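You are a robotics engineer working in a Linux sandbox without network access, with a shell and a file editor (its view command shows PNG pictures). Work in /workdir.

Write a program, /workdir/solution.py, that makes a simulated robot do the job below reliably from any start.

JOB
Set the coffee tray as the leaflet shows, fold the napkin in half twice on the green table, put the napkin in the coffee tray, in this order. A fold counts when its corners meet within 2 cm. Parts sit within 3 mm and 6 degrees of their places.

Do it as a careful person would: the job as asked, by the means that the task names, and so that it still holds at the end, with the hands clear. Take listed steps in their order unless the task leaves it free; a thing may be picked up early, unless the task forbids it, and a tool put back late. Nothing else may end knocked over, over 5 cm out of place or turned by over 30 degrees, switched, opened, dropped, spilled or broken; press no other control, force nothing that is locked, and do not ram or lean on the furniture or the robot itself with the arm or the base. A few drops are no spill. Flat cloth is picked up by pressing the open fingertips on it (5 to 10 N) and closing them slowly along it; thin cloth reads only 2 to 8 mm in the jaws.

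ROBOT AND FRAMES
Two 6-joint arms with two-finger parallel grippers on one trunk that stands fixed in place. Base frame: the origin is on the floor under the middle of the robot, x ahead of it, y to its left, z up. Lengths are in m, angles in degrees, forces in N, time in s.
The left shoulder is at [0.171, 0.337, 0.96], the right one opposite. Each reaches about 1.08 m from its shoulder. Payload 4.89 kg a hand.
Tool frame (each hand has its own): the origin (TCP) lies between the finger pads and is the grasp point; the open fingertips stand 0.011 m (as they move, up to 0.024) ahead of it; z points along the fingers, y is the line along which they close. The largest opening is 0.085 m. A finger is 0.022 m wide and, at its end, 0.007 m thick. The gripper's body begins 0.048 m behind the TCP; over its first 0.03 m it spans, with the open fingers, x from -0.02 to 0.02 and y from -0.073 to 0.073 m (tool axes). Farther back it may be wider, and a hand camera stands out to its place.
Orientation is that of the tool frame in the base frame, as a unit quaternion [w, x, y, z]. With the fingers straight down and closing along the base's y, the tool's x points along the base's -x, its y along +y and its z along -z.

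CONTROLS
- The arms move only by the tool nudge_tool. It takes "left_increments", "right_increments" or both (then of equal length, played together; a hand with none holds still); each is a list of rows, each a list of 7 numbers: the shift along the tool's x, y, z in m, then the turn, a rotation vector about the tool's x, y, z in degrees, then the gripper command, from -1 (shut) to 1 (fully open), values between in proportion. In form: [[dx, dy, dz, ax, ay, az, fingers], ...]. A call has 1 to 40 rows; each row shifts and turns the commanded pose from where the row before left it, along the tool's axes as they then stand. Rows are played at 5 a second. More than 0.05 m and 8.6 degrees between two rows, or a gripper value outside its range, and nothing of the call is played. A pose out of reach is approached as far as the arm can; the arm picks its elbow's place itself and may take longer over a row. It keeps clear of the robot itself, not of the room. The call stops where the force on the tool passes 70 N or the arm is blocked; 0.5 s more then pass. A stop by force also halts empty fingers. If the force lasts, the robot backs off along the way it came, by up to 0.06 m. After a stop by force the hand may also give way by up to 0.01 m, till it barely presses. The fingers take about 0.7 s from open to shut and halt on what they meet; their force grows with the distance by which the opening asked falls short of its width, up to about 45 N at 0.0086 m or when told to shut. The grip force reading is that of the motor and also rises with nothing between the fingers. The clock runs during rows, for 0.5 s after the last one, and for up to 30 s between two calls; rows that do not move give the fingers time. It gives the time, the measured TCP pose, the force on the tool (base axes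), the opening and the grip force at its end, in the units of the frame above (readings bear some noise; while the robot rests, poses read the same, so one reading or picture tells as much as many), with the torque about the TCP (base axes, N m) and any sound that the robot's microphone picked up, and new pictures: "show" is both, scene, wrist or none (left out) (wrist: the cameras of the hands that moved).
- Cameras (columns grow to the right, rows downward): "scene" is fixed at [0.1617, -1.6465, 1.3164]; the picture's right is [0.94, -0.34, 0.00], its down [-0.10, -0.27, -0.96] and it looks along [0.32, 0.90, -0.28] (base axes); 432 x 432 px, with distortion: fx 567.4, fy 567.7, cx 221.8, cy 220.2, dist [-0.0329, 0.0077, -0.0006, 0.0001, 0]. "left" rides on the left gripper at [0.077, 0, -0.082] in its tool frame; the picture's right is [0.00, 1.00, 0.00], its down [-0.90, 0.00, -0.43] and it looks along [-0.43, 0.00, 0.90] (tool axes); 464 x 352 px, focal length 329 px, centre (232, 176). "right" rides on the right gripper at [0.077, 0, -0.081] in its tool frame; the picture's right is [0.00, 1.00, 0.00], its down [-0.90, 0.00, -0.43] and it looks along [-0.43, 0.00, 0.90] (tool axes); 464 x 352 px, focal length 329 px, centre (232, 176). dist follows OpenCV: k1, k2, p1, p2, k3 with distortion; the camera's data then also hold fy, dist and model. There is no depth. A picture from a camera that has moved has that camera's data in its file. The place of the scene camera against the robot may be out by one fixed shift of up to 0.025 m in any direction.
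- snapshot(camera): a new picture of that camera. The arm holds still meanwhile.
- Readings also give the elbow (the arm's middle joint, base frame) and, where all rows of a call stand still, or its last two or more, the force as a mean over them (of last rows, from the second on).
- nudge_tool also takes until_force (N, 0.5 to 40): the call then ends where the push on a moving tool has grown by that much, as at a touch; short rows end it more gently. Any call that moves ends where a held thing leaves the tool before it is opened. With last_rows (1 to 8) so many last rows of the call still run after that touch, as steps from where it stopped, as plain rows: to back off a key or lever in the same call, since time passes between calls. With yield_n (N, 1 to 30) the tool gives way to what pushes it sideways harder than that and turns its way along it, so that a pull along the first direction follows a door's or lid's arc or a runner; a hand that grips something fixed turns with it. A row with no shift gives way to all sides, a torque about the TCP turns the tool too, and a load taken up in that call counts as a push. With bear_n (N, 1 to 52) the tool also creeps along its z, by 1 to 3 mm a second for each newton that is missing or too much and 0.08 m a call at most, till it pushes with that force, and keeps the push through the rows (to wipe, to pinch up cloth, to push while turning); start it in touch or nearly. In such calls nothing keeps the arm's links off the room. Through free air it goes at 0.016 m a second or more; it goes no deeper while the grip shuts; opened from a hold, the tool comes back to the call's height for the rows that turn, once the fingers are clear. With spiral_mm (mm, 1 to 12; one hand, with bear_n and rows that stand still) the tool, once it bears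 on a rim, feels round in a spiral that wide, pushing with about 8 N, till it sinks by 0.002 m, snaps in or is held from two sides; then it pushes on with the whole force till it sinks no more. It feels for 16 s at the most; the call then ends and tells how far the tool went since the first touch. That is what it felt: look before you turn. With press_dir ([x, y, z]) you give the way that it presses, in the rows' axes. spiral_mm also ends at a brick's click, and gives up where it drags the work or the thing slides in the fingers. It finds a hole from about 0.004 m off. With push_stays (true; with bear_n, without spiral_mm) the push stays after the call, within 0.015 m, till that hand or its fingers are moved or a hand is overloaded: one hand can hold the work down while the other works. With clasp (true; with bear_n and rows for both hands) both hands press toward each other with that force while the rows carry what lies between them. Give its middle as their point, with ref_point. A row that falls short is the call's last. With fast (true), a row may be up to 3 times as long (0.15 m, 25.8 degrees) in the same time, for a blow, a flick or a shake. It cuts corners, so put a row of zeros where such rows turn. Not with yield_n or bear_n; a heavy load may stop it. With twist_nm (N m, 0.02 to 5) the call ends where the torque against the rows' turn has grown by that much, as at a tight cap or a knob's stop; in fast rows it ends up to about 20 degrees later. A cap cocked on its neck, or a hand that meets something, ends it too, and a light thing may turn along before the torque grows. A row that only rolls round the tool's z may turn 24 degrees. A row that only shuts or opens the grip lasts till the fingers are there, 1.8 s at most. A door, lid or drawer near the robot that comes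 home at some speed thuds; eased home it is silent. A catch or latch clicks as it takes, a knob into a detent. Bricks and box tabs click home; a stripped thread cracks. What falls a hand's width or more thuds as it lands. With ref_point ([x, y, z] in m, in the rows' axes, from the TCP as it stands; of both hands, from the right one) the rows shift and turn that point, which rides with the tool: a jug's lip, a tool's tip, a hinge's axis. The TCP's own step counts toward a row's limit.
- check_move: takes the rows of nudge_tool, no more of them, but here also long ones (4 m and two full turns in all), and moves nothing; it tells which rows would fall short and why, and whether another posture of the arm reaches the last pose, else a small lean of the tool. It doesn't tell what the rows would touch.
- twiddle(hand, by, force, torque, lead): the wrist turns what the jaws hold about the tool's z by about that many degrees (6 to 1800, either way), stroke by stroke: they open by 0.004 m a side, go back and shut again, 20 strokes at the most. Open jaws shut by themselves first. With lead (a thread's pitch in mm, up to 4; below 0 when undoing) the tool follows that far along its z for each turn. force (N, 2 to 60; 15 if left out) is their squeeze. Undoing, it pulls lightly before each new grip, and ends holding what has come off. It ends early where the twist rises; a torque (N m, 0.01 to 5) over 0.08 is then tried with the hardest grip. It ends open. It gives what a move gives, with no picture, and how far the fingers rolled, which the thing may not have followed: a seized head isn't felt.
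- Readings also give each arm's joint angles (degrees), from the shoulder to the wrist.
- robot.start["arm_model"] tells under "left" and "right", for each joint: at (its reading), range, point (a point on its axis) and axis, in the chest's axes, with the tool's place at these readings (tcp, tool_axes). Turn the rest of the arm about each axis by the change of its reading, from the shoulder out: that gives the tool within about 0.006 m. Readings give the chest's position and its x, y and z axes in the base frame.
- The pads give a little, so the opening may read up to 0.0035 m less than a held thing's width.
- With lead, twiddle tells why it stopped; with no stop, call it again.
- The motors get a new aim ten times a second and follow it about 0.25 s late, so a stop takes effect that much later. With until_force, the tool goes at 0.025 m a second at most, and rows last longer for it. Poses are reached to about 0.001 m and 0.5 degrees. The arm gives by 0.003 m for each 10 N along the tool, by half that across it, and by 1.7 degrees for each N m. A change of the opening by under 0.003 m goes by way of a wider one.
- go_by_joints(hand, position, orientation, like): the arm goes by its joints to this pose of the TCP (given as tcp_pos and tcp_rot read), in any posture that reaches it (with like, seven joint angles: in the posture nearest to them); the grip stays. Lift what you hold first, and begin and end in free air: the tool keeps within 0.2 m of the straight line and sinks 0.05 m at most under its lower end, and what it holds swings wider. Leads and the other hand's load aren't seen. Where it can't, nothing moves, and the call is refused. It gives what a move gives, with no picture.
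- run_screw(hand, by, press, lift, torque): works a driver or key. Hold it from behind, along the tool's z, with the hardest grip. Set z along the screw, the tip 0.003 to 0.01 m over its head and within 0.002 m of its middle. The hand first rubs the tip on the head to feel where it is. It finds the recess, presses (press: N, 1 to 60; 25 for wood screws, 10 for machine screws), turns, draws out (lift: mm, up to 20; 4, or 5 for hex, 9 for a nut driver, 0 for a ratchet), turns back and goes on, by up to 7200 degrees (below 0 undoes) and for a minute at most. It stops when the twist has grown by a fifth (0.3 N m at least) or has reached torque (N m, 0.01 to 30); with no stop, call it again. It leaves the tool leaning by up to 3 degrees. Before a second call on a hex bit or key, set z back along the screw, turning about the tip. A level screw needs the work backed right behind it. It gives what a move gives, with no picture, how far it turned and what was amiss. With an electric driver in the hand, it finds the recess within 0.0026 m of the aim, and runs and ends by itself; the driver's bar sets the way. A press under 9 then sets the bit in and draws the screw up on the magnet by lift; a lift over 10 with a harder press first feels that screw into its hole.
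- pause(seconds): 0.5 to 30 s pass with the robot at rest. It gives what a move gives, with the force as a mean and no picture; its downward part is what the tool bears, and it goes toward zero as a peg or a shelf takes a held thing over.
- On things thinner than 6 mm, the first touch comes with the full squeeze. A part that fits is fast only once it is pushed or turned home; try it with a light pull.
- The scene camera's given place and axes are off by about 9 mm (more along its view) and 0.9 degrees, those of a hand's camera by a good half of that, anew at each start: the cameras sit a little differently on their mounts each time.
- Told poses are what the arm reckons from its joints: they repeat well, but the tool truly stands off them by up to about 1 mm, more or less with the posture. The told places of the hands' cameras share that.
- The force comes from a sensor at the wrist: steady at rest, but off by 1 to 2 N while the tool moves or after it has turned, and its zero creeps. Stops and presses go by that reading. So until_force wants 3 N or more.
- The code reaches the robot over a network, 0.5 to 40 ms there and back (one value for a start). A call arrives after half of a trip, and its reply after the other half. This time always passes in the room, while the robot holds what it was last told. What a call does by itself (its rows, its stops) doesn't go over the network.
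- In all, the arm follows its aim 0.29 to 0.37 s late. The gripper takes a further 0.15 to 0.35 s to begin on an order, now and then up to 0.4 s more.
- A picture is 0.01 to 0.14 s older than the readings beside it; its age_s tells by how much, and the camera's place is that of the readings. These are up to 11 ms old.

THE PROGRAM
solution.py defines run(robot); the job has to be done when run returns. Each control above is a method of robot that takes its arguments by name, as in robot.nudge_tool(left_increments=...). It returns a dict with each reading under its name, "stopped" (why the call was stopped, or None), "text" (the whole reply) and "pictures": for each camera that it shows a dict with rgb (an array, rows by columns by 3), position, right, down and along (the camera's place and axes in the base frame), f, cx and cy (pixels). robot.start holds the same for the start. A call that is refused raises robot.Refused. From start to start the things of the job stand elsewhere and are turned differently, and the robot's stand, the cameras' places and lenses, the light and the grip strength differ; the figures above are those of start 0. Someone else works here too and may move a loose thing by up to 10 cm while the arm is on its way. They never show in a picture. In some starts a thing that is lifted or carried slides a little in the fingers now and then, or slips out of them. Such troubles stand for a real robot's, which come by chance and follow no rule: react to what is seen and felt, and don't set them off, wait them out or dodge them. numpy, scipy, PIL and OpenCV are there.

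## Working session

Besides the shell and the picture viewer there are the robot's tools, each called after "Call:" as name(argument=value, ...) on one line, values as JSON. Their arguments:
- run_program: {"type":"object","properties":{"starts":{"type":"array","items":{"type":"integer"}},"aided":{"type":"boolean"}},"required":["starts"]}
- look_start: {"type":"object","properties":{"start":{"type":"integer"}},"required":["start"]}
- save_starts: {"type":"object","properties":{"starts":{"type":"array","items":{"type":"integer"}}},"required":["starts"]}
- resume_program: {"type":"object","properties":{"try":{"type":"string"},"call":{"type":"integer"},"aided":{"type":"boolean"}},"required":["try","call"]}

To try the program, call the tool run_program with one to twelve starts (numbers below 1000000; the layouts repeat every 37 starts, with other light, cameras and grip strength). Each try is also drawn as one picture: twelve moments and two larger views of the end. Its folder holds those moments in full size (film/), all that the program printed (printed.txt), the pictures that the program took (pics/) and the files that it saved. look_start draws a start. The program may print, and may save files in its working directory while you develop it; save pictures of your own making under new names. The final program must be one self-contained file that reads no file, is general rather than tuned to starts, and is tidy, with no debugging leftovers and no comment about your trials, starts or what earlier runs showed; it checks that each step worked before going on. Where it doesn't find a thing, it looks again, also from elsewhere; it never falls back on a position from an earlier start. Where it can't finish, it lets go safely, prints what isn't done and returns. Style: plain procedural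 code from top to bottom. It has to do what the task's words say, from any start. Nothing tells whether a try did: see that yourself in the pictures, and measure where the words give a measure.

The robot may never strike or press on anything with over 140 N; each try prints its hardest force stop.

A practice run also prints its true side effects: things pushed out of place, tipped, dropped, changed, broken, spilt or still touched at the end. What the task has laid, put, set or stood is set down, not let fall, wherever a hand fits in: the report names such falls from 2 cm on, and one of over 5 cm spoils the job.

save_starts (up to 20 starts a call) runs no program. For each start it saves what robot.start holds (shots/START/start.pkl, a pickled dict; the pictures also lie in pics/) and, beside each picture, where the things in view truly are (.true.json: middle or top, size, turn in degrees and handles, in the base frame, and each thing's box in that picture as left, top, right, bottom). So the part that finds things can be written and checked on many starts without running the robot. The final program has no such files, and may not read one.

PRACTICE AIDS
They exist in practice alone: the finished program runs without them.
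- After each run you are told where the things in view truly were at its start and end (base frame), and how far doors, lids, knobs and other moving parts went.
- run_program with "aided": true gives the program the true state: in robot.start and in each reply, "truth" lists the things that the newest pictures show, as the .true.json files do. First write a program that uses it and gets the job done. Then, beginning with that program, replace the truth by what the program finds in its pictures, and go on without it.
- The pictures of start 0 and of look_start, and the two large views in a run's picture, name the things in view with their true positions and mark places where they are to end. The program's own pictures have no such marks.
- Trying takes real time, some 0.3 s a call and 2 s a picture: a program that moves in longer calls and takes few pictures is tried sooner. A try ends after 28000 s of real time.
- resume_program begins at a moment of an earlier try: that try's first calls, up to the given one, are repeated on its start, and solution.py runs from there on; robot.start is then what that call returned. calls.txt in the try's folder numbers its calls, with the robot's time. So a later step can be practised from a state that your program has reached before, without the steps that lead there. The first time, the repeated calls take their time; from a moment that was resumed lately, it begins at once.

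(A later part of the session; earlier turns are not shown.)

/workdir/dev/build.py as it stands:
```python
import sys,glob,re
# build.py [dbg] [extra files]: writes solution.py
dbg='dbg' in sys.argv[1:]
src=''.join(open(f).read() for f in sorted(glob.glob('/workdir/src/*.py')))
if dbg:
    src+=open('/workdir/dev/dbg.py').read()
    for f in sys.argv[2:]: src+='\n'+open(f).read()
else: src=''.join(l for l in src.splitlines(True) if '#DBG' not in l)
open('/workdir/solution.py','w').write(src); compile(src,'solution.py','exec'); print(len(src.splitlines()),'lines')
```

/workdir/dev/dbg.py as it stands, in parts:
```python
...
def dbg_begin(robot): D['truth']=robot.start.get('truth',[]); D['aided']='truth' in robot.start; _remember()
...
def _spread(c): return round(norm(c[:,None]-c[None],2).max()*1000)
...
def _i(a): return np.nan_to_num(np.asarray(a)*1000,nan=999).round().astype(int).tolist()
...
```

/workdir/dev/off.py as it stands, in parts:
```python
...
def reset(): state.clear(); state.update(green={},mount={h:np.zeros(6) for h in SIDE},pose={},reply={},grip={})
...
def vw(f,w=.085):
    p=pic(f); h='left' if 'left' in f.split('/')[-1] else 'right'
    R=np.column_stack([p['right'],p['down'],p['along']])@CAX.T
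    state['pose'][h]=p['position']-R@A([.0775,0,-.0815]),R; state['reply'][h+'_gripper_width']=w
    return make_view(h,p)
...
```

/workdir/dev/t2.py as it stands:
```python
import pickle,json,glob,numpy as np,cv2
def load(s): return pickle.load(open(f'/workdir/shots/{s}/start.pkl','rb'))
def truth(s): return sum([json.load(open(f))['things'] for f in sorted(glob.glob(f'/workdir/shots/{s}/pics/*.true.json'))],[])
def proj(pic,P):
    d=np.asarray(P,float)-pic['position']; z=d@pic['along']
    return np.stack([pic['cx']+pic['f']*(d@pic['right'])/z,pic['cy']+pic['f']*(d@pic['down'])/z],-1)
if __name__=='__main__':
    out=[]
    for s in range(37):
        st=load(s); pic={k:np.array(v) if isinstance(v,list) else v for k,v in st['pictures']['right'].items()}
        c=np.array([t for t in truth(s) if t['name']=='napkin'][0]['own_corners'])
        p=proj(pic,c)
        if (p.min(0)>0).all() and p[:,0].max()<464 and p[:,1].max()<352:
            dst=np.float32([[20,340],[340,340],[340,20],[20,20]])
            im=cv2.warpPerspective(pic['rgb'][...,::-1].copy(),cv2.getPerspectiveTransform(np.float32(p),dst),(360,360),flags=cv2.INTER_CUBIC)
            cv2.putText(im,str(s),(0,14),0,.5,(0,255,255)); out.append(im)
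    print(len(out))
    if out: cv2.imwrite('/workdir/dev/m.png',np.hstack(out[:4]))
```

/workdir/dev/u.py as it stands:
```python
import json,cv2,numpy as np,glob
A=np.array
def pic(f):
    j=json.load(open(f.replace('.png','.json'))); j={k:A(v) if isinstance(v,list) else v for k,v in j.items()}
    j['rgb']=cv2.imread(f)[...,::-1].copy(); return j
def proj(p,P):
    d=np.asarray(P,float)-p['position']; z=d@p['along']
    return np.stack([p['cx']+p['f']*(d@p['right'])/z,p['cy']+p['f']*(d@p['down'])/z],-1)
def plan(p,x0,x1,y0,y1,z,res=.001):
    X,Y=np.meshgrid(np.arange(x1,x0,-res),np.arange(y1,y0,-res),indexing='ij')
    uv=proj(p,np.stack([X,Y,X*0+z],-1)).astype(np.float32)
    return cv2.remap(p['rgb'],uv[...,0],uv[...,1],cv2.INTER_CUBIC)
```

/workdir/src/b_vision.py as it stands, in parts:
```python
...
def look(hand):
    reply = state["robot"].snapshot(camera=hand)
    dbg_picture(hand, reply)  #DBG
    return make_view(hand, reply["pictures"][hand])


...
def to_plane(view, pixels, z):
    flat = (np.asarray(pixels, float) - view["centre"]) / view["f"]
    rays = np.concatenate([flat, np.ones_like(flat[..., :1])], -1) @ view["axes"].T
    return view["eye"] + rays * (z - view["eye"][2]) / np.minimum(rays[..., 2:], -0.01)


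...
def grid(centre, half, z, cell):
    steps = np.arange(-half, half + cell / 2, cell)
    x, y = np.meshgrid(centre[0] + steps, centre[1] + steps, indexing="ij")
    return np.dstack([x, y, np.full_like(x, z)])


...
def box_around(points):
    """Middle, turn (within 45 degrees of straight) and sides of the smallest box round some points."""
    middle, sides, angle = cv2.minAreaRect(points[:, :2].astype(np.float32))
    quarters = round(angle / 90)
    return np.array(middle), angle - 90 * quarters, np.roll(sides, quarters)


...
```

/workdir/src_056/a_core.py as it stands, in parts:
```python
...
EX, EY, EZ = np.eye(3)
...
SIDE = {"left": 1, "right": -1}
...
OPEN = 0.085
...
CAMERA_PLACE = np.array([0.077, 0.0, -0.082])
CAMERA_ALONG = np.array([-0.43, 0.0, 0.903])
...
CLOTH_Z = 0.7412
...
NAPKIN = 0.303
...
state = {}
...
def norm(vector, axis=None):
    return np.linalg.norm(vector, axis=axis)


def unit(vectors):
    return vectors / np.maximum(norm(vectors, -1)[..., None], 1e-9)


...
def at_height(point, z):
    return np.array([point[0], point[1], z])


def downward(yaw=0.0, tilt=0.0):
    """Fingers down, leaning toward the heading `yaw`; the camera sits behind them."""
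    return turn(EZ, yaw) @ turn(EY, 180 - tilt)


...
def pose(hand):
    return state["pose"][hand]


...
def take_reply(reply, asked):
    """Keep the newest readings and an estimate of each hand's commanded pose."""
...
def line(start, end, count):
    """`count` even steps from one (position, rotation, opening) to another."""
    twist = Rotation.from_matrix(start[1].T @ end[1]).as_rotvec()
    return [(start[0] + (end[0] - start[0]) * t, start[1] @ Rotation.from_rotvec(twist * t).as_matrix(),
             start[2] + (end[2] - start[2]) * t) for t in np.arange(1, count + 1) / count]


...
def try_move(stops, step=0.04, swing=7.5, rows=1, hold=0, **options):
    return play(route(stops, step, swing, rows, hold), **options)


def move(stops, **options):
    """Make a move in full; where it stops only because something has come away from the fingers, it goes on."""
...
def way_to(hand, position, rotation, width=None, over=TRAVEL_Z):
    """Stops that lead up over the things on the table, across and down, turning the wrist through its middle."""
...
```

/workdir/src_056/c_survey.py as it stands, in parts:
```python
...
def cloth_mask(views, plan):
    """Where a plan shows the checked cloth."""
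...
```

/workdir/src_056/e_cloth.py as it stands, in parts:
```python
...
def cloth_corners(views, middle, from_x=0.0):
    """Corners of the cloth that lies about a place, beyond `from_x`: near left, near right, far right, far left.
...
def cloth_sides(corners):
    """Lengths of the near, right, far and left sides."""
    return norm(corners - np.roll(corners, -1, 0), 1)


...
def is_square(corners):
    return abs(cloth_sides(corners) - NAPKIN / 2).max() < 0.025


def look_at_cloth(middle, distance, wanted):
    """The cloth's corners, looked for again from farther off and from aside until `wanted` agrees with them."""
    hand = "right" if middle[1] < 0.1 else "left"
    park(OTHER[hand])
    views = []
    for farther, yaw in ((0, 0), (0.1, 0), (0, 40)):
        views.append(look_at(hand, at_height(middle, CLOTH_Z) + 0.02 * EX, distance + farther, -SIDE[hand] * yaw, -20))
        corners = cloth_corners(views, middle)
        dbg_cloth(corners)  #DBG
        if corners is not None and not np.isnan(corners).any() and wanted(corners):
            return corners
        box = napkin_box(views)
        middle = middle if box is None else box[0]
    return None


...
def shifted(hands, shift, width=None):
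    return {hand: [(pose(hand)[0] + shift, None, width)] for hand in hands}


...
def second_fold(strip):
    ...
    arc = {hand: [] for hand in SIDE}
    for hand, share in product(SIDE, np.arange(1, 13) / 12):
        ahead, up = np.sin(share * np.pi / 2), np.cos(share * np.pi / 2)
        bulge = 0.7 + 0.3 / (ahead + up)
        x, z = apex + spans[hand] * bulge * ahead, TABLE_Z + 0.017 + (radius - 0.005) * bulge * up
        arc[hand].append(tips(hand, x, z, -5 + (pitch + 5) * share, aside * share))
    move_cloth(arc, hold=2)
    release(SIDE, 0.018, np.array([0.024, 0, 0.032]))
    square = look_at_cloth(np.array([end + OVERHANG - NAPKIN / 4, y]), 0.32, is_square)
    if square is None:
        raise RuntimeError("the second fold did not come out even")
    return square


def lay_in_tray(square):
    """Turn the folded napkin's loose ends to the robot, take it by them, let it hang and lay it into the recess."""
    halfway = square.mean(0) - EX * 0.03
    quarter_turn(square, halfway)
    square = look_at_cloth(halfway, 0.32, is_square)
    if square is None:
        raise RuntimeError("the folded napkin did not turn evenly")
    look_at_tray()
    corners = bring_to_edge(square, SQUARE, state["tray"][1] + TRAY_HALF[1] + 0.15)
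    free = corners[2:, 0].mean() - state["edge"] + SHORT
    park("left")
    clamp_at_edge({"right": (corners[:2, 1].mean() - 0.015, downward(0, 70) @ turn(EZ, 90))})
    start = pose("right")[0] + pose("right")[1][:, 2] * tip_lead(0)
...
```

```bash
cd /workdir && ls -t dev/*.py | head -12; cat dev/dbg*.py 2>/dev/null | head -150; ls runs/056_start212/ runs/056_start212/pics | tr '\n' ' '
```

```text
dev/t62.py
dev/t61.py
dev/t60.py
dev/solution_056.py
dev/t52.py
dev/solution_055.py
dev/t51.py
dev/x_p151.py
dev/x_p154.py
dev/t50.py
dev/t42.py
dev/solution_050.py


# ---- development aids
import pickle as _pk, time as _time
np.set_printoptions(precision=4,suppress=True,linewidth=220)
_LOG=open('log.txt','w'); D={'n':0,'truth':[],'views':{}}
_KIND={'coffee beaker':'beaker','sugar pot':'sugar pot','sugar pot lid':'lid','milk carafe':'carafe'}
def dbg(*a): print(*a,file=_LOG,flush=True)
def dbg_begin(robot): D['truth']=robot.start.get('truth',[]); D['aided']='truth' in robot.start; _remember()
def _remember():
    for t in D['truth']:
        if t['name']=='napkin': D['nap']=np.array(t['own_corners']); D['top']=t['top_z']; D['nap_n']=D['n']
        if t['name']=='coffee tray' and 'centre' in t: D['tray']=t
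def dbg_call(asked,options):
    D['n']+=1; r=state['reply']
    for h in asked: dbg('  #%d %.1f'%(D['n'],r['time']),h,asked[h][0],'->',r[h+'_tcp_pos'],r[h+'_ft_force'],r[h+'_gripper_width'],r[h+'_grasp_force'],options or '')
    if r['stopped']: dbg('  stopped',r['stopped'][:110])
def dbg_picture(hand,reply):
    D['n']+=1; D['truth']=reply.get('truth',[]); _remember()
    D['views'][D['n']]=dict(hand=hand,pose=pose(hand),width=opening(hand),mount=state['mount'][hand].copy(),truth=D['truth'],
        state={k:_pk.loads(_pk.dumps(state[k])) for k in ('tray','edge','napkin','loose','placed') if k in state})
    _pk.dump(D['views'],open('views.pkl','wb')); dbg('  #%d picture'%D['n'],hand)
def _near(p,kind=None):
    c=[t for t in D['truth'] if t['name'] in _KIND and kind in(None,_KIND[t['name']])]
    return min(c,key=lambda t:norm(np.array(t['centre'])-p)) if c else None
def _mm(v): return np.round(np.asarray(v)*1000,1).tolist()
def dbg_parts(parts):
    dbg('RES parts',[(p['kind'],p['foot'][:2].round(3).tolist()) for p in parts])
def dbg_found(hand,part,fit,plan):
    t=_near(part['foot'],part['kind']); D['kind']=part['kind']
    dbg('RES found',hand,part['kind'],part['foot'][:2],'fit %.2f'%fit,'plan',np.round(plan,3),'err',t and _mm((part['foot']-t['centre'])[:2]))
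def dbg_held(hand,tag,goal=None,new=True):
    if not D['aided']: return
    if new: look(hand)
    p,R=pose(hand); t=_near(p,D['kind'])
    dbg('RES   ',tag,'#%d'%D['n'],'w',opening(hand),t and (_mm(R.T@(t['centre']-p)),t['tilt']),'' if goal is None or not t else _mm((t['centre']-goal)[:2]))
def dbg_seated(view,kind,foot):
    t=_near(foot,kind); dbg('RES end',kind,t and (t['centre'],t['tilt'],t['foot_top_z']),D.get('tray',{}).get('centre'),D.get('tray',{}).get('yaw'))

def _spread(c): return round(norm(c[:,None]-c[None],2).max()*1000)
def dbg_cloth(c):
    fresh=D.get('nap_n',-9)>=D['n']-1; o=np.array([state['edge'],0,.74])
    dbg('RES cloth #%d'%D['n'],None if c is None else (_i((c-o)[:,:2]),_i(cloth_sides(c))),
        'true',(((D['nap']-o)*1000).round().astype(int).tolist(),_spread(D['nap']),D['top']) if fresh else None)
def dbg_truth(tag):
    if not D['aided']: return
    if tag!='in tray':
        r=state['robot'].snapshot(camera='scene'); D['n']+=1; D['truth']=r.get('truth',[]); _remember()
    dbg('RES',tag,'#%d'%D['n'],((D['nap']-in_tray(RECESS,.746))*1000).round().astype(int).tolist(),_spread(D['nap']),D['top'],'' if D['nap_n']==D['n'] else 'stale')
def _i(a): return np.nan_to_num(np.asarray(a)*1000,nan=999).round().astype(int).tolist()
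def dbg_rel(tag,o):
    r=state['robot'].snapshot(camera='scene'); D['n']+=1; D['truth']=r.get('truth',[]); _remember()
    dbg('RES',tag,_i(D['nap']-o),'' if D['nap_n']==D['n'] else 'stale')
IDS={(0.5523, -0.246): 0, (0.6572, -0.385): 1, (0.6265, -0.2343): 2, (0.6815, -0.3575): 3, (0.6448, -0.2356): 4, (0.6336, -0.2666): 5, (0.542, -0.1447): 6, (0.6158, -0.2359): 7, (0.5828, -0.1663): 8, (0.5876, -0.194): 9, (0.6609, -0.2656): 10, (0.6454, -0.1944): 11, (0.6752, -0.2921): 12, (0.645, -0.2354): 13, (0.5842, -0.2042): 14, (0.5387, -0.1545): 15, (0.588, -0.332): 16, (0.5441, -0.133): 17, (0.5315, -0.1784): 18, (0.5646, -0.2626): 19, (0.5353, -0.1655): 20, (0.5381, -0.1537): 21, (0.6937, -0.31): 22, (0.63, -0.2148): 23, (0.5972, -0.2542): 24, (0.6322, -0.3187): 25, (0.6168, -0.294): 26, (0.537, -0.1611): 27, (0.531, -0.1809): 28, (0.5317, -0.1767): 29, (0.5322, -0.1769): 30, (0.5543, -0.0863): 31, (0.6037, -0.2195): 32, (0.652, -0.1646): 33, (0.6828, -0.2748): 34, (0.6146, -0.1618): 35, (0.6028, -0.176): 36}
def start_id(): 
    p=np.array(state['robot'].start['right_tcp_pos'][:2]); return IDS[min(IDS,key=lambda k:norm(np.array(k)-p))]
def dbg_side(): dbg_truth('low')
runs/056_start212/: calls.txt film film.png pics printed.txt solution.py  runs/056_start212/pics: 000_left.json 000_left.png 000_right.json 000_right.png 000_scene.json 000_scene.png 003_right.json 003_right.png 006_right.json 006_right.png 008_right.json 008_right.png 010_right.json 010_right.png 013_right.json 013_right.png 015_right.json 015_right.png 017_right.json 017_right.png 020_right.json 020_right.png 024_left.json 024_left.png 026_left.json 026_left.png 029_left.json 029_left.png 031_left.json 031_left.png 033_left.json 033_left.png 036_left.json 036_left.png 038_left.json 038_left.png 041_left.json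 041_left.png 043_left.json 043_left.png 045_left.json 045_left.png 048_left.json 048_left.png 050_left.json 050_left.png 054_right.json 054_right.png 057_right.json 057_right.png 059_right.json 059_right.png 062_right.json 062_right.png 064_right.json 064_right.png 068_left.json 068_left.png 071_left.json 071_left.png 073_left.json 073_left.png 088_left.json 088_left.png 094_left.json 094_left.png 097_left.json 097_left.png 106_right.json 106_right.png 112_right.json 112_right.png 115_right.json 115_right.png 117_right.json 117_right.png 125_right.json 125_right.png 131_right.json 131_right.png 135_left.json 135_left.png 141_left.json 141_left.png 144_left.json 144_left.png 153_right.json 153_right.png 158_right.json 158_right.png 162_right.json 162_right.png 164_right.json 164_right.png 172_right.json 172_right.png 178_right.json 178_right.png 180_right.json 180_right.png 185_right.json 185_right.png 189_right.json 189_right.png 191_right.json 191_right.png 199_right.json 199_right.png 204_right.json 204_right.png 206_right.json 206_right.png 212_right.json 212_right.png 214_right.json 214_right.png 216_right.json 216_right.png 224_right.json 224_right.png 229_right.json 229_right.png 231_right.json 231_right.png 237_right.json 237_right.png 239_right.json 239_right.png 241_right.json 241_right.png 248_right.json 248_right.png 251_left.json 251_left.png 260_left.json 260_left.png 262_left.json 262_left.png 267_left.json 267_left.png 270_left.json 270_left.png 277_right.json 277_right.png 283_right.json 283_right.png 285_right.json 285_right.png 287_right.json 287_right.png 294_right.json 294_right.png 300_right.json 300_right.png 302_right.json 302_right.png 305_left.json 305_left.png 306_right.json 306_right.png 326_right.json 326_right.png 333_right.json 333_right.png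 341_left.json 341_left.png 342_right.json 342_right.png 349_right.json 349_right.png 358_right.json 358_right.png 360_right.json 360_right.png 367_right.json 367_right.png 383_right.json 383_right.png 
```

```bash
cd /workdir && python - <<'E'
import cv2,numpy as np
ims=[cv2.imread('runs/056_start212/pics/%d_right.png'%n) for n in (333,349,358,360)]
cv2.imwrite('dev/m.png',cv2.resize(np.vstack([np.hstack(ims[:2]),np.hstack(ims[2:])]),None,fx=1.4,fy=1.4,interpolation=cv2.INTER_CUBIC))
E
cat dev/x_p151.py; cat dev/x_lay3.py; cat runs/056_start212/printed.txt; ls runs/056_start212/film
```

```text
def run(robot):
    state.update(robot=robot, pose={}, green={}, loose=[], placed=[], grip={hand: PINCH for hand in SIDE}, mount={hand: np.zeros(6) for hand in SIDE},edge=.585,tray=np.array([.76,-.431,0]))
    take_reply(robot.start, {}); dbg_begin(robot)
    globals()['take_by_sides']=pinch_up
    try:
        lay_in_tray(second_fold(first_fold()))
        look_at_tray(); dbg_truth('in tray')
    except Exception as e:
        import traceback; dbg('RES ERR',repr(e),[l.strip() for l in traceback.format_exc().splitlines() if 'File' in l])
def _restore(robot):
    src=open('/workdir/dev/resume.txt').read().split(); V=_pk.load(open('/workdir/runs/%s/views.pkl'%src[0],'rb')); n=int(src[1])
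    state.update(robot=robot, pose={}, green={}, loose=[], placed=[], grip={hand: OPEN for hand in SIDE}, mount={hand: np.zeros(6) for hand in SIDE})
    for k,d in V.items():
        if k<=n: state.update(d['state'])
    for h in SIDE:
        m=[d['mount'] for k,d in V.items() if d['hand']==h]; state['mount'][h]=m[-1]
    take_reply(robot.start, {}); dbg_begin(robot); D['aided']=True
def watch():
    tgt=in_tray(RECESS+[0,.0],.82); R=downward(-28,48)
    move({'left':way_to('left',tgt-R@(0.36*CAMERA_ALONG+CAMERA_PLACE),R,OPEN)},step=.048,swing=8.4)
def see(tag):
    look('left'); dbg('RES',tag,'#%d'%D['n'],_i(D['nap']-in_tray(RECESS,.746)),_spread(D['nap']),D['top'],'' if D['nap_n']==D['n'] else 'stale')
def lay3(corners,rev,aside,path,t0=20):
    free = corners[2:, 0].mean() - state["edge"] + SHORT
    park("left")
    clamp_at_edge({"right": (corners[:2, 1].mean() + aside, downward(0, 70) @ turn(EZ, 90))})
    start = pose("right")[0] + pose("right")[1][:, 2] * tip_lead(0)
    def tips(point, yaw, tilt):
        return pinching(point, downward(yaw, tilt) @ turn(EZ, 90))
    quarter = np.radians(np.linspace(5, 90, 16))
    work_cloth({"right": [tips(start + [0.7 * free * (1 - np.cos(angle)), 0, (free + 0.02) * np.sin(angle)],
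                               0, 70 - 50 * angle / quarter[-1]) for angle in quarter]})
    work_cloth(shifted(["right"], EZ * 0.11), step=0.025, hold=2)
    s=-1 if rev else 1
    def over_recess(before, z, tilt):
        return tips(in_tray(RECESS + [-aside*s, before - 0.053], z), s*90 + state["tray"][2], s*tilt)
    work_cloth({"right": [over_recess(0.135, TABLE_Z + 0.245, t0)]}, step=0.025, swing=5, hold=3)
    watch()
    work_cloth({"right": [over_recess(0.135, TRAY_FLOOR_Z + free + 0.025, t0)]}, step=0.02, hold=2); see('hang')
    work_cloth({"right": [over_recess(0.135, TRAY_FLOOR_Z + free + 0.005, t0)]}, step=0.02, hold=2); see('low')
    P=np.array(PATHS[path](free)); u=np.r_[0,np.cumsum(norm(np.diff(P[:,:2],axis=0),1))]
    Q=np.column_stack([np.interp(np.linspace(0,u[-1],25)[1:],u,P[:,k]) for k in range(3)])
    for part in np.split(Q,[10,16,20]):
        work_cloth({"right": [over_recess(b, TRAY_FLOOR_Z + z, t) for b,z,t in part]}, hold=1); see('lay')
    rotation = pose("right")[1]
    work_cloth(shifted(["right"], upper_side(rotation) * 0.008, 0.02), False, rows=3)
    release(["right"], 0.02, -rotation[:, 2] * 0.05); see('free')
    park('left'); look_at_tray(); dbg_truth('in tray')
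def run(robot):
    _restore(robot)
    try:
        lay3(cloth_corners([look('right')],np.array([state['edge']+.07,state["tray"][1] + TRAY_HALF[1] + 0.15])),*TRIAL)
    except Exception as e:
        import traceback; dbg('RES ERR',repr(e),[l.strip() for l in traceback.format_exc().splitlines() if 'File' in l])

PATHS=dict(line=lambda f:[(.135,f+.005,20),(0,.011,47)],
  arc=lambda f:[(.135,f+.005,20),(.085,f-.012,35),(.03,.085,55),(-.004,.052,60),(-.008,.035,55),(0,.011,47)])
import glob as _g
_k=max(int(f.split('/')[-2][:3]) for f in _g.glob('/workdir/runs/*/film.png'))+1
TRIAL=eval(open('/workdir/dev/queue.txt').read())[_k]; dbg('RES TRIAL',TRIAL)
Stopped because the napkin does not lie within the tray's recess. Not done: lay the napkin in the tray.
00_0s.png
01_28s.png
02_53s.png
03_94s.png
04_125s.png
05_163s.png
06_202s.png
07_258s.png
08_328s.png
09_457s.png
10_569s.png
11_703s.png
```

View /workdir/dev/m.png

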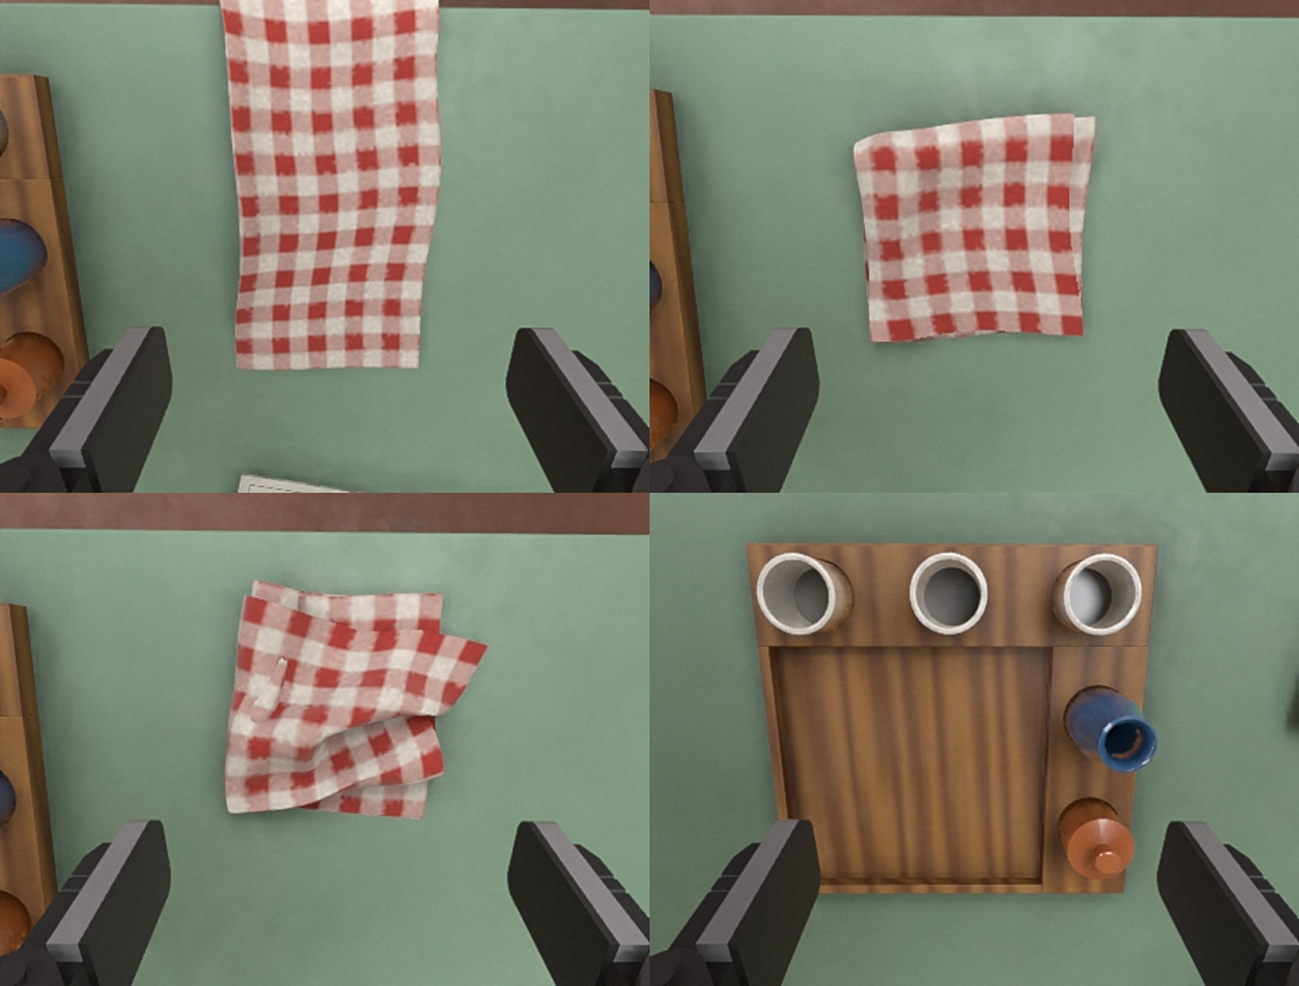

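```bash
cd /workdir && cat > dev/x_212.py <<'E'
def see(tag):
    look('left'); r=state['reply']; dbg('RES',tag,'#%d'%D['n'],r['right_tcp_pos'],r['right_ft_force'],r['right_gripper_width'],_i(D['nap']-[.6,0,.74]),_spread(D['nap']),D['top'],'' if D['nap_n']==D['n'] else 'stale')
def run(robot):
    state.update(robot=robot, pose={}, green={}, loose=[], placed=[], grip={'left':OPEN,'right':.08}, mount={hand: np.zeros(6) for hand in SIDE},edge=.585,tray=np.array([.76,-.431,0]))
    take_reply(robot.start, {}); dbg_begin(robot); D['aided']=True
    dbg('RES start',robot.start['text'][:900])
    tgt=at_height(pose('right')[0],.75); R=downward(-90,40)
    move({'left':way_to('left',tgt-R@(0.3*CAMERA_ALONG+CAMERA_PLACE),R,OPEN)},step=.048,swing=8.4)
    see('slid')
    for k in range(5):
        dbg('RES lift',try_move(shifted(['right'],EZ*.012),step=.02,hold=1)); see('up')
E
python dev/build.py dbg dev/x_212.py
```

```text
1633 lines
```

Call:
resume_program(try="056_start212", call=308, aided=true)

```text
start 212: the program ran to its end; ended at 643 s after 12 calls; force stops 0; side effects: ct napkin is still touched; picture: runs/057_start212/film.png
truly, at the start (base frame, m): coffee beaker middle [0.646, 0.304, 0.768], turned 40.0 degrees; coffee beaker middle [0.578, 0.2, 0.768], turned -154.0 degrees; coffee beaker middle [0.846, 0.221, 0.768], turned -107.0 degrees; sugar pot middle [0.906, 0.362, 0.763], turned -23.0 degrees; sugar pot lid middle [0.811, 0.364, 0.755], turned 43.0 degrees; milk carafe middle [0.696, 0.195, 0.783], turned 172.0 degrees; napkin middle [0.759, 0.014, 0.74], its own corners [[0.592, 0.159, 0.741], [0.613, -0.142, 0.741], [0.917, -0.126, 0.741], [0.895, 0.176, 0.741]], 100% lying open; green table top [0.935, -0.02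, 0.74], turned -90.0 degrees; coffee tray top [0.791, -0.361, 0.746], turned -90.0 degrees; coffee tray middle [0.76, -0.33, 0.749], turned -90.0 degrees
truly, at the end (base frame, m): coffee beaker middle [0.659, -0.332, 0.774], turned -4.0 degrees; coffee beaker middle [0.658, -0.237, 0.774], turned 46.0 degrees; coffee beaker middle [0.659, -0.427, 0.774], turned -169.0 degrees; sugar pot middle [0.837, -0.223, 0.769], turned 178.0 degrees; sugar pot lid middle [0.837, -0.222, 0.8], turned -117.0 degrees; milk carafe middle [0.746, -0.223, 0.789], turned 145.0 degrees; napkin middle [0.682, 0.007, 0.751], its own corners [[0.619, 0.077, 0.79], [0.616, 0.076, 0.741], [0.616, 0.079, 0.742], [0.62, 0.083, 0.742]], 27% lying open; green table top [0.935, -0.02, 0.74], turned -90.0 degrees; coffee tray top [0.793, -0.362, 0.746], turned -90.0 degrees; coffee tray middle [0.761, -0.331, 0.749], turned -90.0 degrees; leaflet middle [1.087, 0.125, 0.873], turned -100.0 degrees
```

```bash
cd /workdir && cat runs/057_start212/log.txt; python - <<'E'
import cv2,numpy as np,glob
fs=sorted(f for f in glob.glob('runs/057_start212/pics/*left.png') if '/000' not in f)[-6:]
ims=[cv2.imread(f) for f in fs]
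cv2.imwrite('dev/m.png',np.vstack([np.hstack(ims[:3]),np.hstack(ims[3:])]))
E
```

```text
RES start time: 634.0
left_tcp_pos: [0.5028, 0.6201, 1.0021]
left_tcp_rot: [-0.003, 0.002, 1.0, 0.002]
left_ft_force: [-0.2, 0.1, 1.2]
left_mean force: [0.01, 0.37, 1.19]
left_moment: [-0.02, -0.04, -0.01]
left_gripper_width: 0.0851
left_grasp_force: 0.0
left_joint angles: [-40.2, 0.3, 0.0, 110.8, 110.9, 90.3, -40.4]
left_elbow: [0.0661, 0.4161, 1.3849]
right_tcp_pos: [0.6878, 0.0062, 0.7555]
right_tcp_rot: [-0.003, -0.391, 0.92, 0.0]
right_ft_force: [1.3, -0.3, 6.4]
right_mean force: [1.26, -0.56, 6.52]
right_moment: [-0.12, 0.13, -0.12]
right_gripper_width: 0.079
right_grasp_force: 1.9
right_joint angles: [24.0, 51.0, 0.0, 74.8, 125.5, 90.0, -21.9]
right_elbow: [0.3589, -0.2789, 1.2269]
right joints allow a turn about the tool's z of: [190.0, -150.0]
chest position: [-0.0, -0.0, 0.9599]
chest axes: [[1.0, 0.0, 0.0001], [0.0, 1.0, 0.0], [-0.0001, 0.0, 1.0]]
  #1 637.4 left [0.6878 0.1675 0.8613] -> [0.6885, 0.1674, 0.8632] [3.2, -1.9, -0.6] 0.0851 0.0 
  #2 picture left
RES slid #2 [0.6879, 0.0062, 0.7555] [1.0, 0.2, 6.6] 0.079 [[19, 82, 2], [18, 75, 1], [18, 79, 2], [22, 82, 2]] 8 0.76 
  #3 638.6 right [0.6879 0.0062 0.7675] -> [0.6868, 0.0061, 0.7634] [1.0, 0.0, 0.8] 0.0836 0.1 
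  stopped stopped in row 2 (right hand): the held thing left the tool; the commanded pose is now the measured one
RES lift stopped in row 2 (right hand): the held thing left the tool; the commanded pose is now the measured one
  #4 picture left
RES up #4 [0.6868, 0.0061, 0.7634] [1.0, 0.0, 0.8] 0.0836 [[14, 79, 2], [16, 75, 1], [16, 79, 2], [20, 83, 2]] 9 0.762 
  #5 639.7 right [0.6868 0.0061 0.7754] -> [0.6868, 0.0061, 0.7757] [0.7, 0.0, 0.7] 0.0809 0.0 
RES lift None
  #6 picture left
RES up #6 [0.6868, 0.0061, 0.7757] [0.7, 0.0, 0.7] 0.0809 [[18, 75, 7], [16, 76, 1], [16, 79, 2], [20, 83, 2]] 10 0.765 
  #7 640.8 right [0.6868 0.0061 0.7875] -> [0.6864, 0.0061, 0.7874] [0.8, -0.2, 0.4] 0.0809 0.1 
RES lift None
  #8 picture left
RES up #8 [0.6864, 0.0061, 0.7874] [0.8, -0.2, 0.4] 0.0809 [[18, 75, 19], [16, 76, 1], [16, 79, 2], [20, 83, 2]] 19 0.777 
  #9 642.0 right [0.6867 0.0061 0.7995] -> [0.6867, 0.006, 0.7994] [0.7, 0.0, 0.1] 0.0809 0.0 
RES lift None
  #10 picture left
RES up #10 [0.6867, 0.006, 0.7994] [0.7, 0.0, 0.1] 0.0809 [[19, 76, 35], [16, 76, 1], [16, 79, 2], [20, 83, 2]] 34 0.791 
  #11 643.1 right [0.6867 0.0061 0.8114] -> [0.6868, 0.0061, 0.811] [0.7, 0.0, 0.0] 0.0809 0.0 
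RES lift None
  #12 picture left
RES up #12 [0.6868, 0.0061, 0.811] [0.7, 0.0, 0.0] 0.0809 [[19, 77, 50], [16, 76, 1], [16, 79, 2], [20, 83, 2]] 49 0.805 
```

View /workdir/dev/m.png

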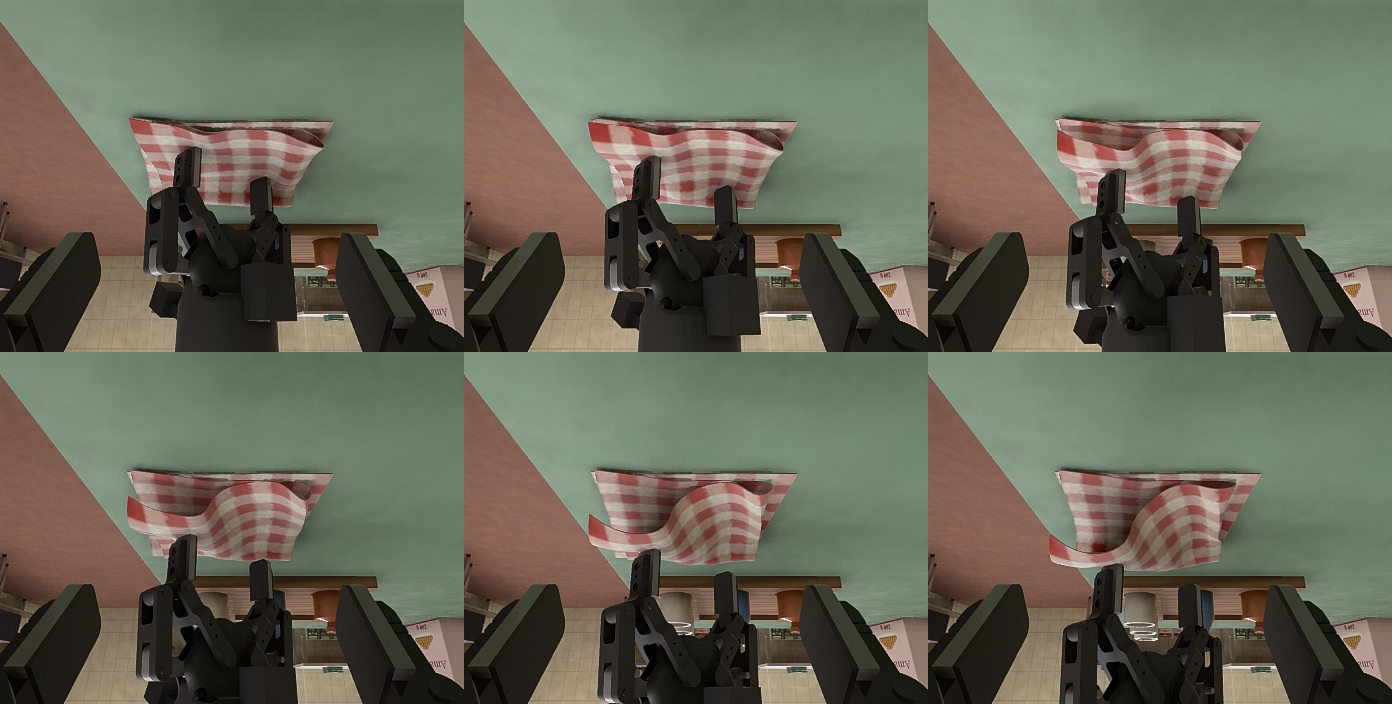

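```bash
cd /workdir && cat > dev/t63.py <<'E'
exec(open('/workdir/dev/off.py').read())
out=[]
for run in sorted(glob.glob('runs/0[35][5679]_start*'))+sorted(glob.glob('runs/050_start*')):
    if run[5:8] not in ('037','039','050','055','056'): continue
    reset(); fs=[f for f in sorted(glob.glob(run+'/pics/*.png')) if 'scene' not in f and '/000' not in f]
    if len(fs)<40: continue
    vw(fs[0]); line=[]
    for f in fs[-7:-1]:
        v=vw(f); mid=to_plane(v,v['centre'],CLOTH_Z)
        if abs(norm(v['eye']-mid)-.32)>.012: continue
        state['edge']=0.3
        c=cloth_corners([v],mid)
        if c is None or np.isnan(c).any() or not is_square(c): continue
        plan=grid(mid,.25,CLOTH_Z,.001); pts=plan[cloth_mask([v],plan)]
        e=unit(np.roll(c,-1,0)-c); n=np.cross(e,EZ)
        d=((pts[:,None]-c)*n).sum(2).max()
        line.append((f.split('/')[-1][:3],round(d*1000),round(abs(cloth_sides(c)-NAPKIN/2).max()*1000),round(1000*max(box_around(pts)[2]))))
    print(run[5:],line,flush=True)
E
timeout 200 python dev/t63.py
```

```text
037_start101 [('330', 5, 11, 160)]
037_start102 [('286', 4, 9, 159)]
037_start103 [('311', 4, 15, 170)]
037_start104 [('284', 4, 7, 164)]
037_start105 [('327', 4, 11, 159)]
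037_start106 [('322', 5, 13, 156)]
039_start111 [('287', 4, 11, 161)]
039_start116 [('320', 5, 10, 162)]
039_start124 [('320', 5, 11, 158)]
039_start126 [('319', 4, 6, 164)]
039_start129 [('300', 4, 7, 160)]
039_start131 [('328', 4, 9, 159)]
039_start134 [('346', 5, 10, 160)]
039_start137 [('274', 5, 9, 163)]
039_start144 [('292', 5, 7, 164)]
039_start145 [('306', 5, 8, 162)]
039_start146 [('328', 4, 8, 163)]
039_start147 [('276', 5, 6, 165)]
055_start164 [('291', 4, 15, 163), ('299', 4, 12, 163)]
055_start165 [('346', 5, 10, 159), ('353', 5, 9, 158)]
055_start167 [('253', 5, 11, 156), ('262', 5, 10, 156)]
055_start169 [('330', 5, 14, 163), ('337', 4, 13, 164)]
055_start170 [('325', 4, 12, 162), ('332', 4, 13, 162)]
055_start172 [('275', 5, 15, 164), ('283', 4, 14, 163)]
055_start173 []
055_start185 [('295', 4, 17, 170), ('303', 2, 13, 168)]
055_start189 [('287', 6, 11, 164), ('294', 7, 11, 161)]
055_start191 [('292', 5, 8, 161), ('299', 5, 8, 161)]
055_start196 [('305', 4, 10, 159), ('312', 3, 10, 164)]
055_start198 [('321', 5, 13, 162), ('330', 4, 14, 164)]
056_start173 [('266', 5, 9, 163), ('274', 8, 10, 163)]
056_start200 [('275', 4, 12, 163), ('282', 3, 11, 168)]
056_start203 [('280', 6, 10, 162), ('288', 8, 10, 160)]
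056_start205 [('334', 4, 9, 165), ('341', 4, 10, 162)]
056_start208 [('327', 5, 11, 156), ('334', 5, 7, 157)]
056_start211 [('309', 6, 12, 156), ('317', 5, 8, 156)]
056_start212 [('349', 4, 13, 162), ('358', 24, 24, 175)]
056_start213 [('275', 5, 12, 163), ('282', 6, 11, 160)]
056_start214 [('308', 6, 15, 167), ('316', 5, 19, 170)]
056_start216 [('327', 4, 8, 160), ('335', 5, 6, 162)]
056_start220 [('348', 5, 10, 162), ('355', 6, 9, 161)]
050_start149 [('251', 4, 14, 163), ('259', 4, 13, 165)]
050_start150 [('316', 5, 8, 158), ('324', 4, 10, 161)]
050_start151 []
050_start152 [('293', 6, 12, 168), ('301', 4, 10, 166)]
050_start154 []
050_start155 [('317', 4, 14, 163), ('324', 3, 15, 164)]
050_start156 [('286', 5, 10, 165), ('293', 5, 15, 168)]
050_start157 [('284', 5, 11, 159), ('291', 5, 9, 158)]
050_start158 [('274', 5, 14, 164), ('281', 4, 12, 161)]
050_start159 [('285', 4, 10, 160), ('293', 4, 8, 160)]
050_start160 [('281', 4, 14, 168), ('288', 6, 9, 168)]
050_start162 [('294', 5, 12, 159), ('301', 4, 8, 159)]
```

```bash
cd /workdir && python - <<'E'
p='src/e_cloth.py'; s=open(p).read()
s=s.replace('''def look_at_cloth(middle, distance, wanted):
    """The cloth's corners, looked for again from farther off and from aside until `wanted` agrees with them."""
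''','''def stray_cloth(views, corners):
    """How far the cloth reaches outside the figure that its corners span."""
    plan = grid(corners.mean(0), 0.25, CLOTH_Z, 0.001)
    outward = np.cross(unit(np.roll(corners, -1, 0) - corners), EZ)
    return ((plan[cloth_mask(views, plan)][:, None] - corners) * outward).sum(2).max()


def look_at_cloth(middle, distance, wanted, stray=np.inf):
    """The cloth's corners, looked for again from farther off and from aside until `wanted` agrees with them.

    No cloth may lie farther than `stray` outside them.
    """
''')
s=s.replace('''        if corners is not None and not np.isnan(corners).any() and wanted(corners):
            return corners
''','''        seen = corners is not None and not np.isnan(corners).any()
        if seen and wanted(corners) and stray_cloth(views, corners) < stray:
            return corners
''')
s=s.replace("y]), 0.32, is_square)","y]), 0.32, is_square, 0.017)").replace("look_at_cloth(halfway, 0.32, is_square)","look_at_cloth(halfway, 0.32, is_square, 0.017)")
open(p,'w').write(s)
E
cat > dev/t64.py <<'E'
exec(open('/workdir/dev/off.py').read())
for f in ('056_start212/pics/349','056_start212/pics/358','056_start203/pics/288','056_start214/pics/316'):
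    reset(); vw('runs/'+f[:-3]+'003_right.png') if glob.glob('runs/'+f[:-3]+'003_right.png') else 0
    v=vw('runs/'+f+'_right.png'); state['edge']=.3
    c=cloth_corners([v],to_plane(v,v['centre'],CLOTH_Z)); print(f,stray_cloth([v],c))
E
python dev/t64.py; python dev/build.py; awk 'length>120' solution.py; grep -c -i dbg solution.py; diff solution.py dev/solution_056.py; cp solution.py dev/solution_058.py
```

```text
056_start212/pics/349 0.004152220881372463
056_start212/pics/358 0.02435771597838695
056_start203/pics/288 0.00802844108015658
056_start214/pics/316 0.004778711810069717
1533 lines
0
292,303d291
< def table_green(hand, tint):
<     """The table's colour as this camera shows it; where too little of the table is in view, as it was last seen."""
<     few = tint[::4, ::4].reshape(-1, 3)
<     few = few[(few[:, 0] + few[:, 1] < -0.18) & (few[:, 2] > 3.8)]
<     if len(few) > 300:
<         red = state["green"][hand][0] if hand in state["green"] else np.percentile(few[:, 0], 25)
<         few = few[abs(few[:, 0] - red) < 0.1]
<     if len(few) > 300:
<         state["green"][hand] = np.median(few, 0)
<     return state["green"].get(hand, np.array([-0.18, -0.15, 4.85]))
< 
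< 
309c297,301
<     view = dict(hand=hand, rgb=rgb, tint=(tint - table_green(hand, tint)).astype(np.float32), f=picture["f"],
---
>     few = tint[::4, ::4].reshape(-1, 3)
>     few = few[(few[:, 0] < -0.08) & (few[:, 0] > -0.45) & (few[:, 1] < -0.02) & (few[:, 2] > 3.8)]
>     if len(few) > 300 or hand not in state["green"]:
>         state["green"][hand] = np.median(few, 0) if len(few) else np.array([-0.18, -0.15, 4.85])
>     view = dict(hand=hand, rgb=rgb, tint=(tint - state["green"][hand]).astype(np.float32), f=picture["f"],
1212,1223c1204,1205
< def stray_cloth(views, corners):
<     """How far the cloth reaches outside the figure that its corners span."""
<     plan = grid(corners.mean(0), 0.25, CLOTH_Z, 0.001)
<     outward = np.cross(unit(np.roll(corners, -1, 0) - corners), EZ)
<     return ((plan[cloth_mask(views, plan)][:, None] - corners) * outward).sum(2).max()
< 
< 
< def look_at_cloth(middle, distance, wanted, stray=np.inf):
<     """The cloth's corners, looked for again from farther off and from aside until `wanted` agrees with them.
< 
<     No cloth may lie farther than `stray` outside them.
<     """
---
> def look_at_cloth(middle, distance, wanted):
>     """The cloth's corners, looked for again from farther off and from aside until `wanted` agrees with them."""
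1230,1231c1212
<         seen = corners is not None and not np.isnan(corners).any()
<         if seen and wanted(corners) and stray_cloth(views, corners) < stray:
---
>         if corners is not None and not np.isnan(corners).any() and wanted(corners):
1445c1426
<     square = look_at_cloth(np.array([end + OVERHANG - NAPKIN / 4, y]), 0.32, is_square, 0.017)
---
>     square = look_at_cloth(np.array([end + OVERHANG - NAPKIN / 4, y]), 0.32, is_square)
1455c1436
<     square = look_at_cloth(halfway, 0.32, is_square, 0.017)
---
>     square = look_at_cloth(halfway, 0.32, is_square)
```

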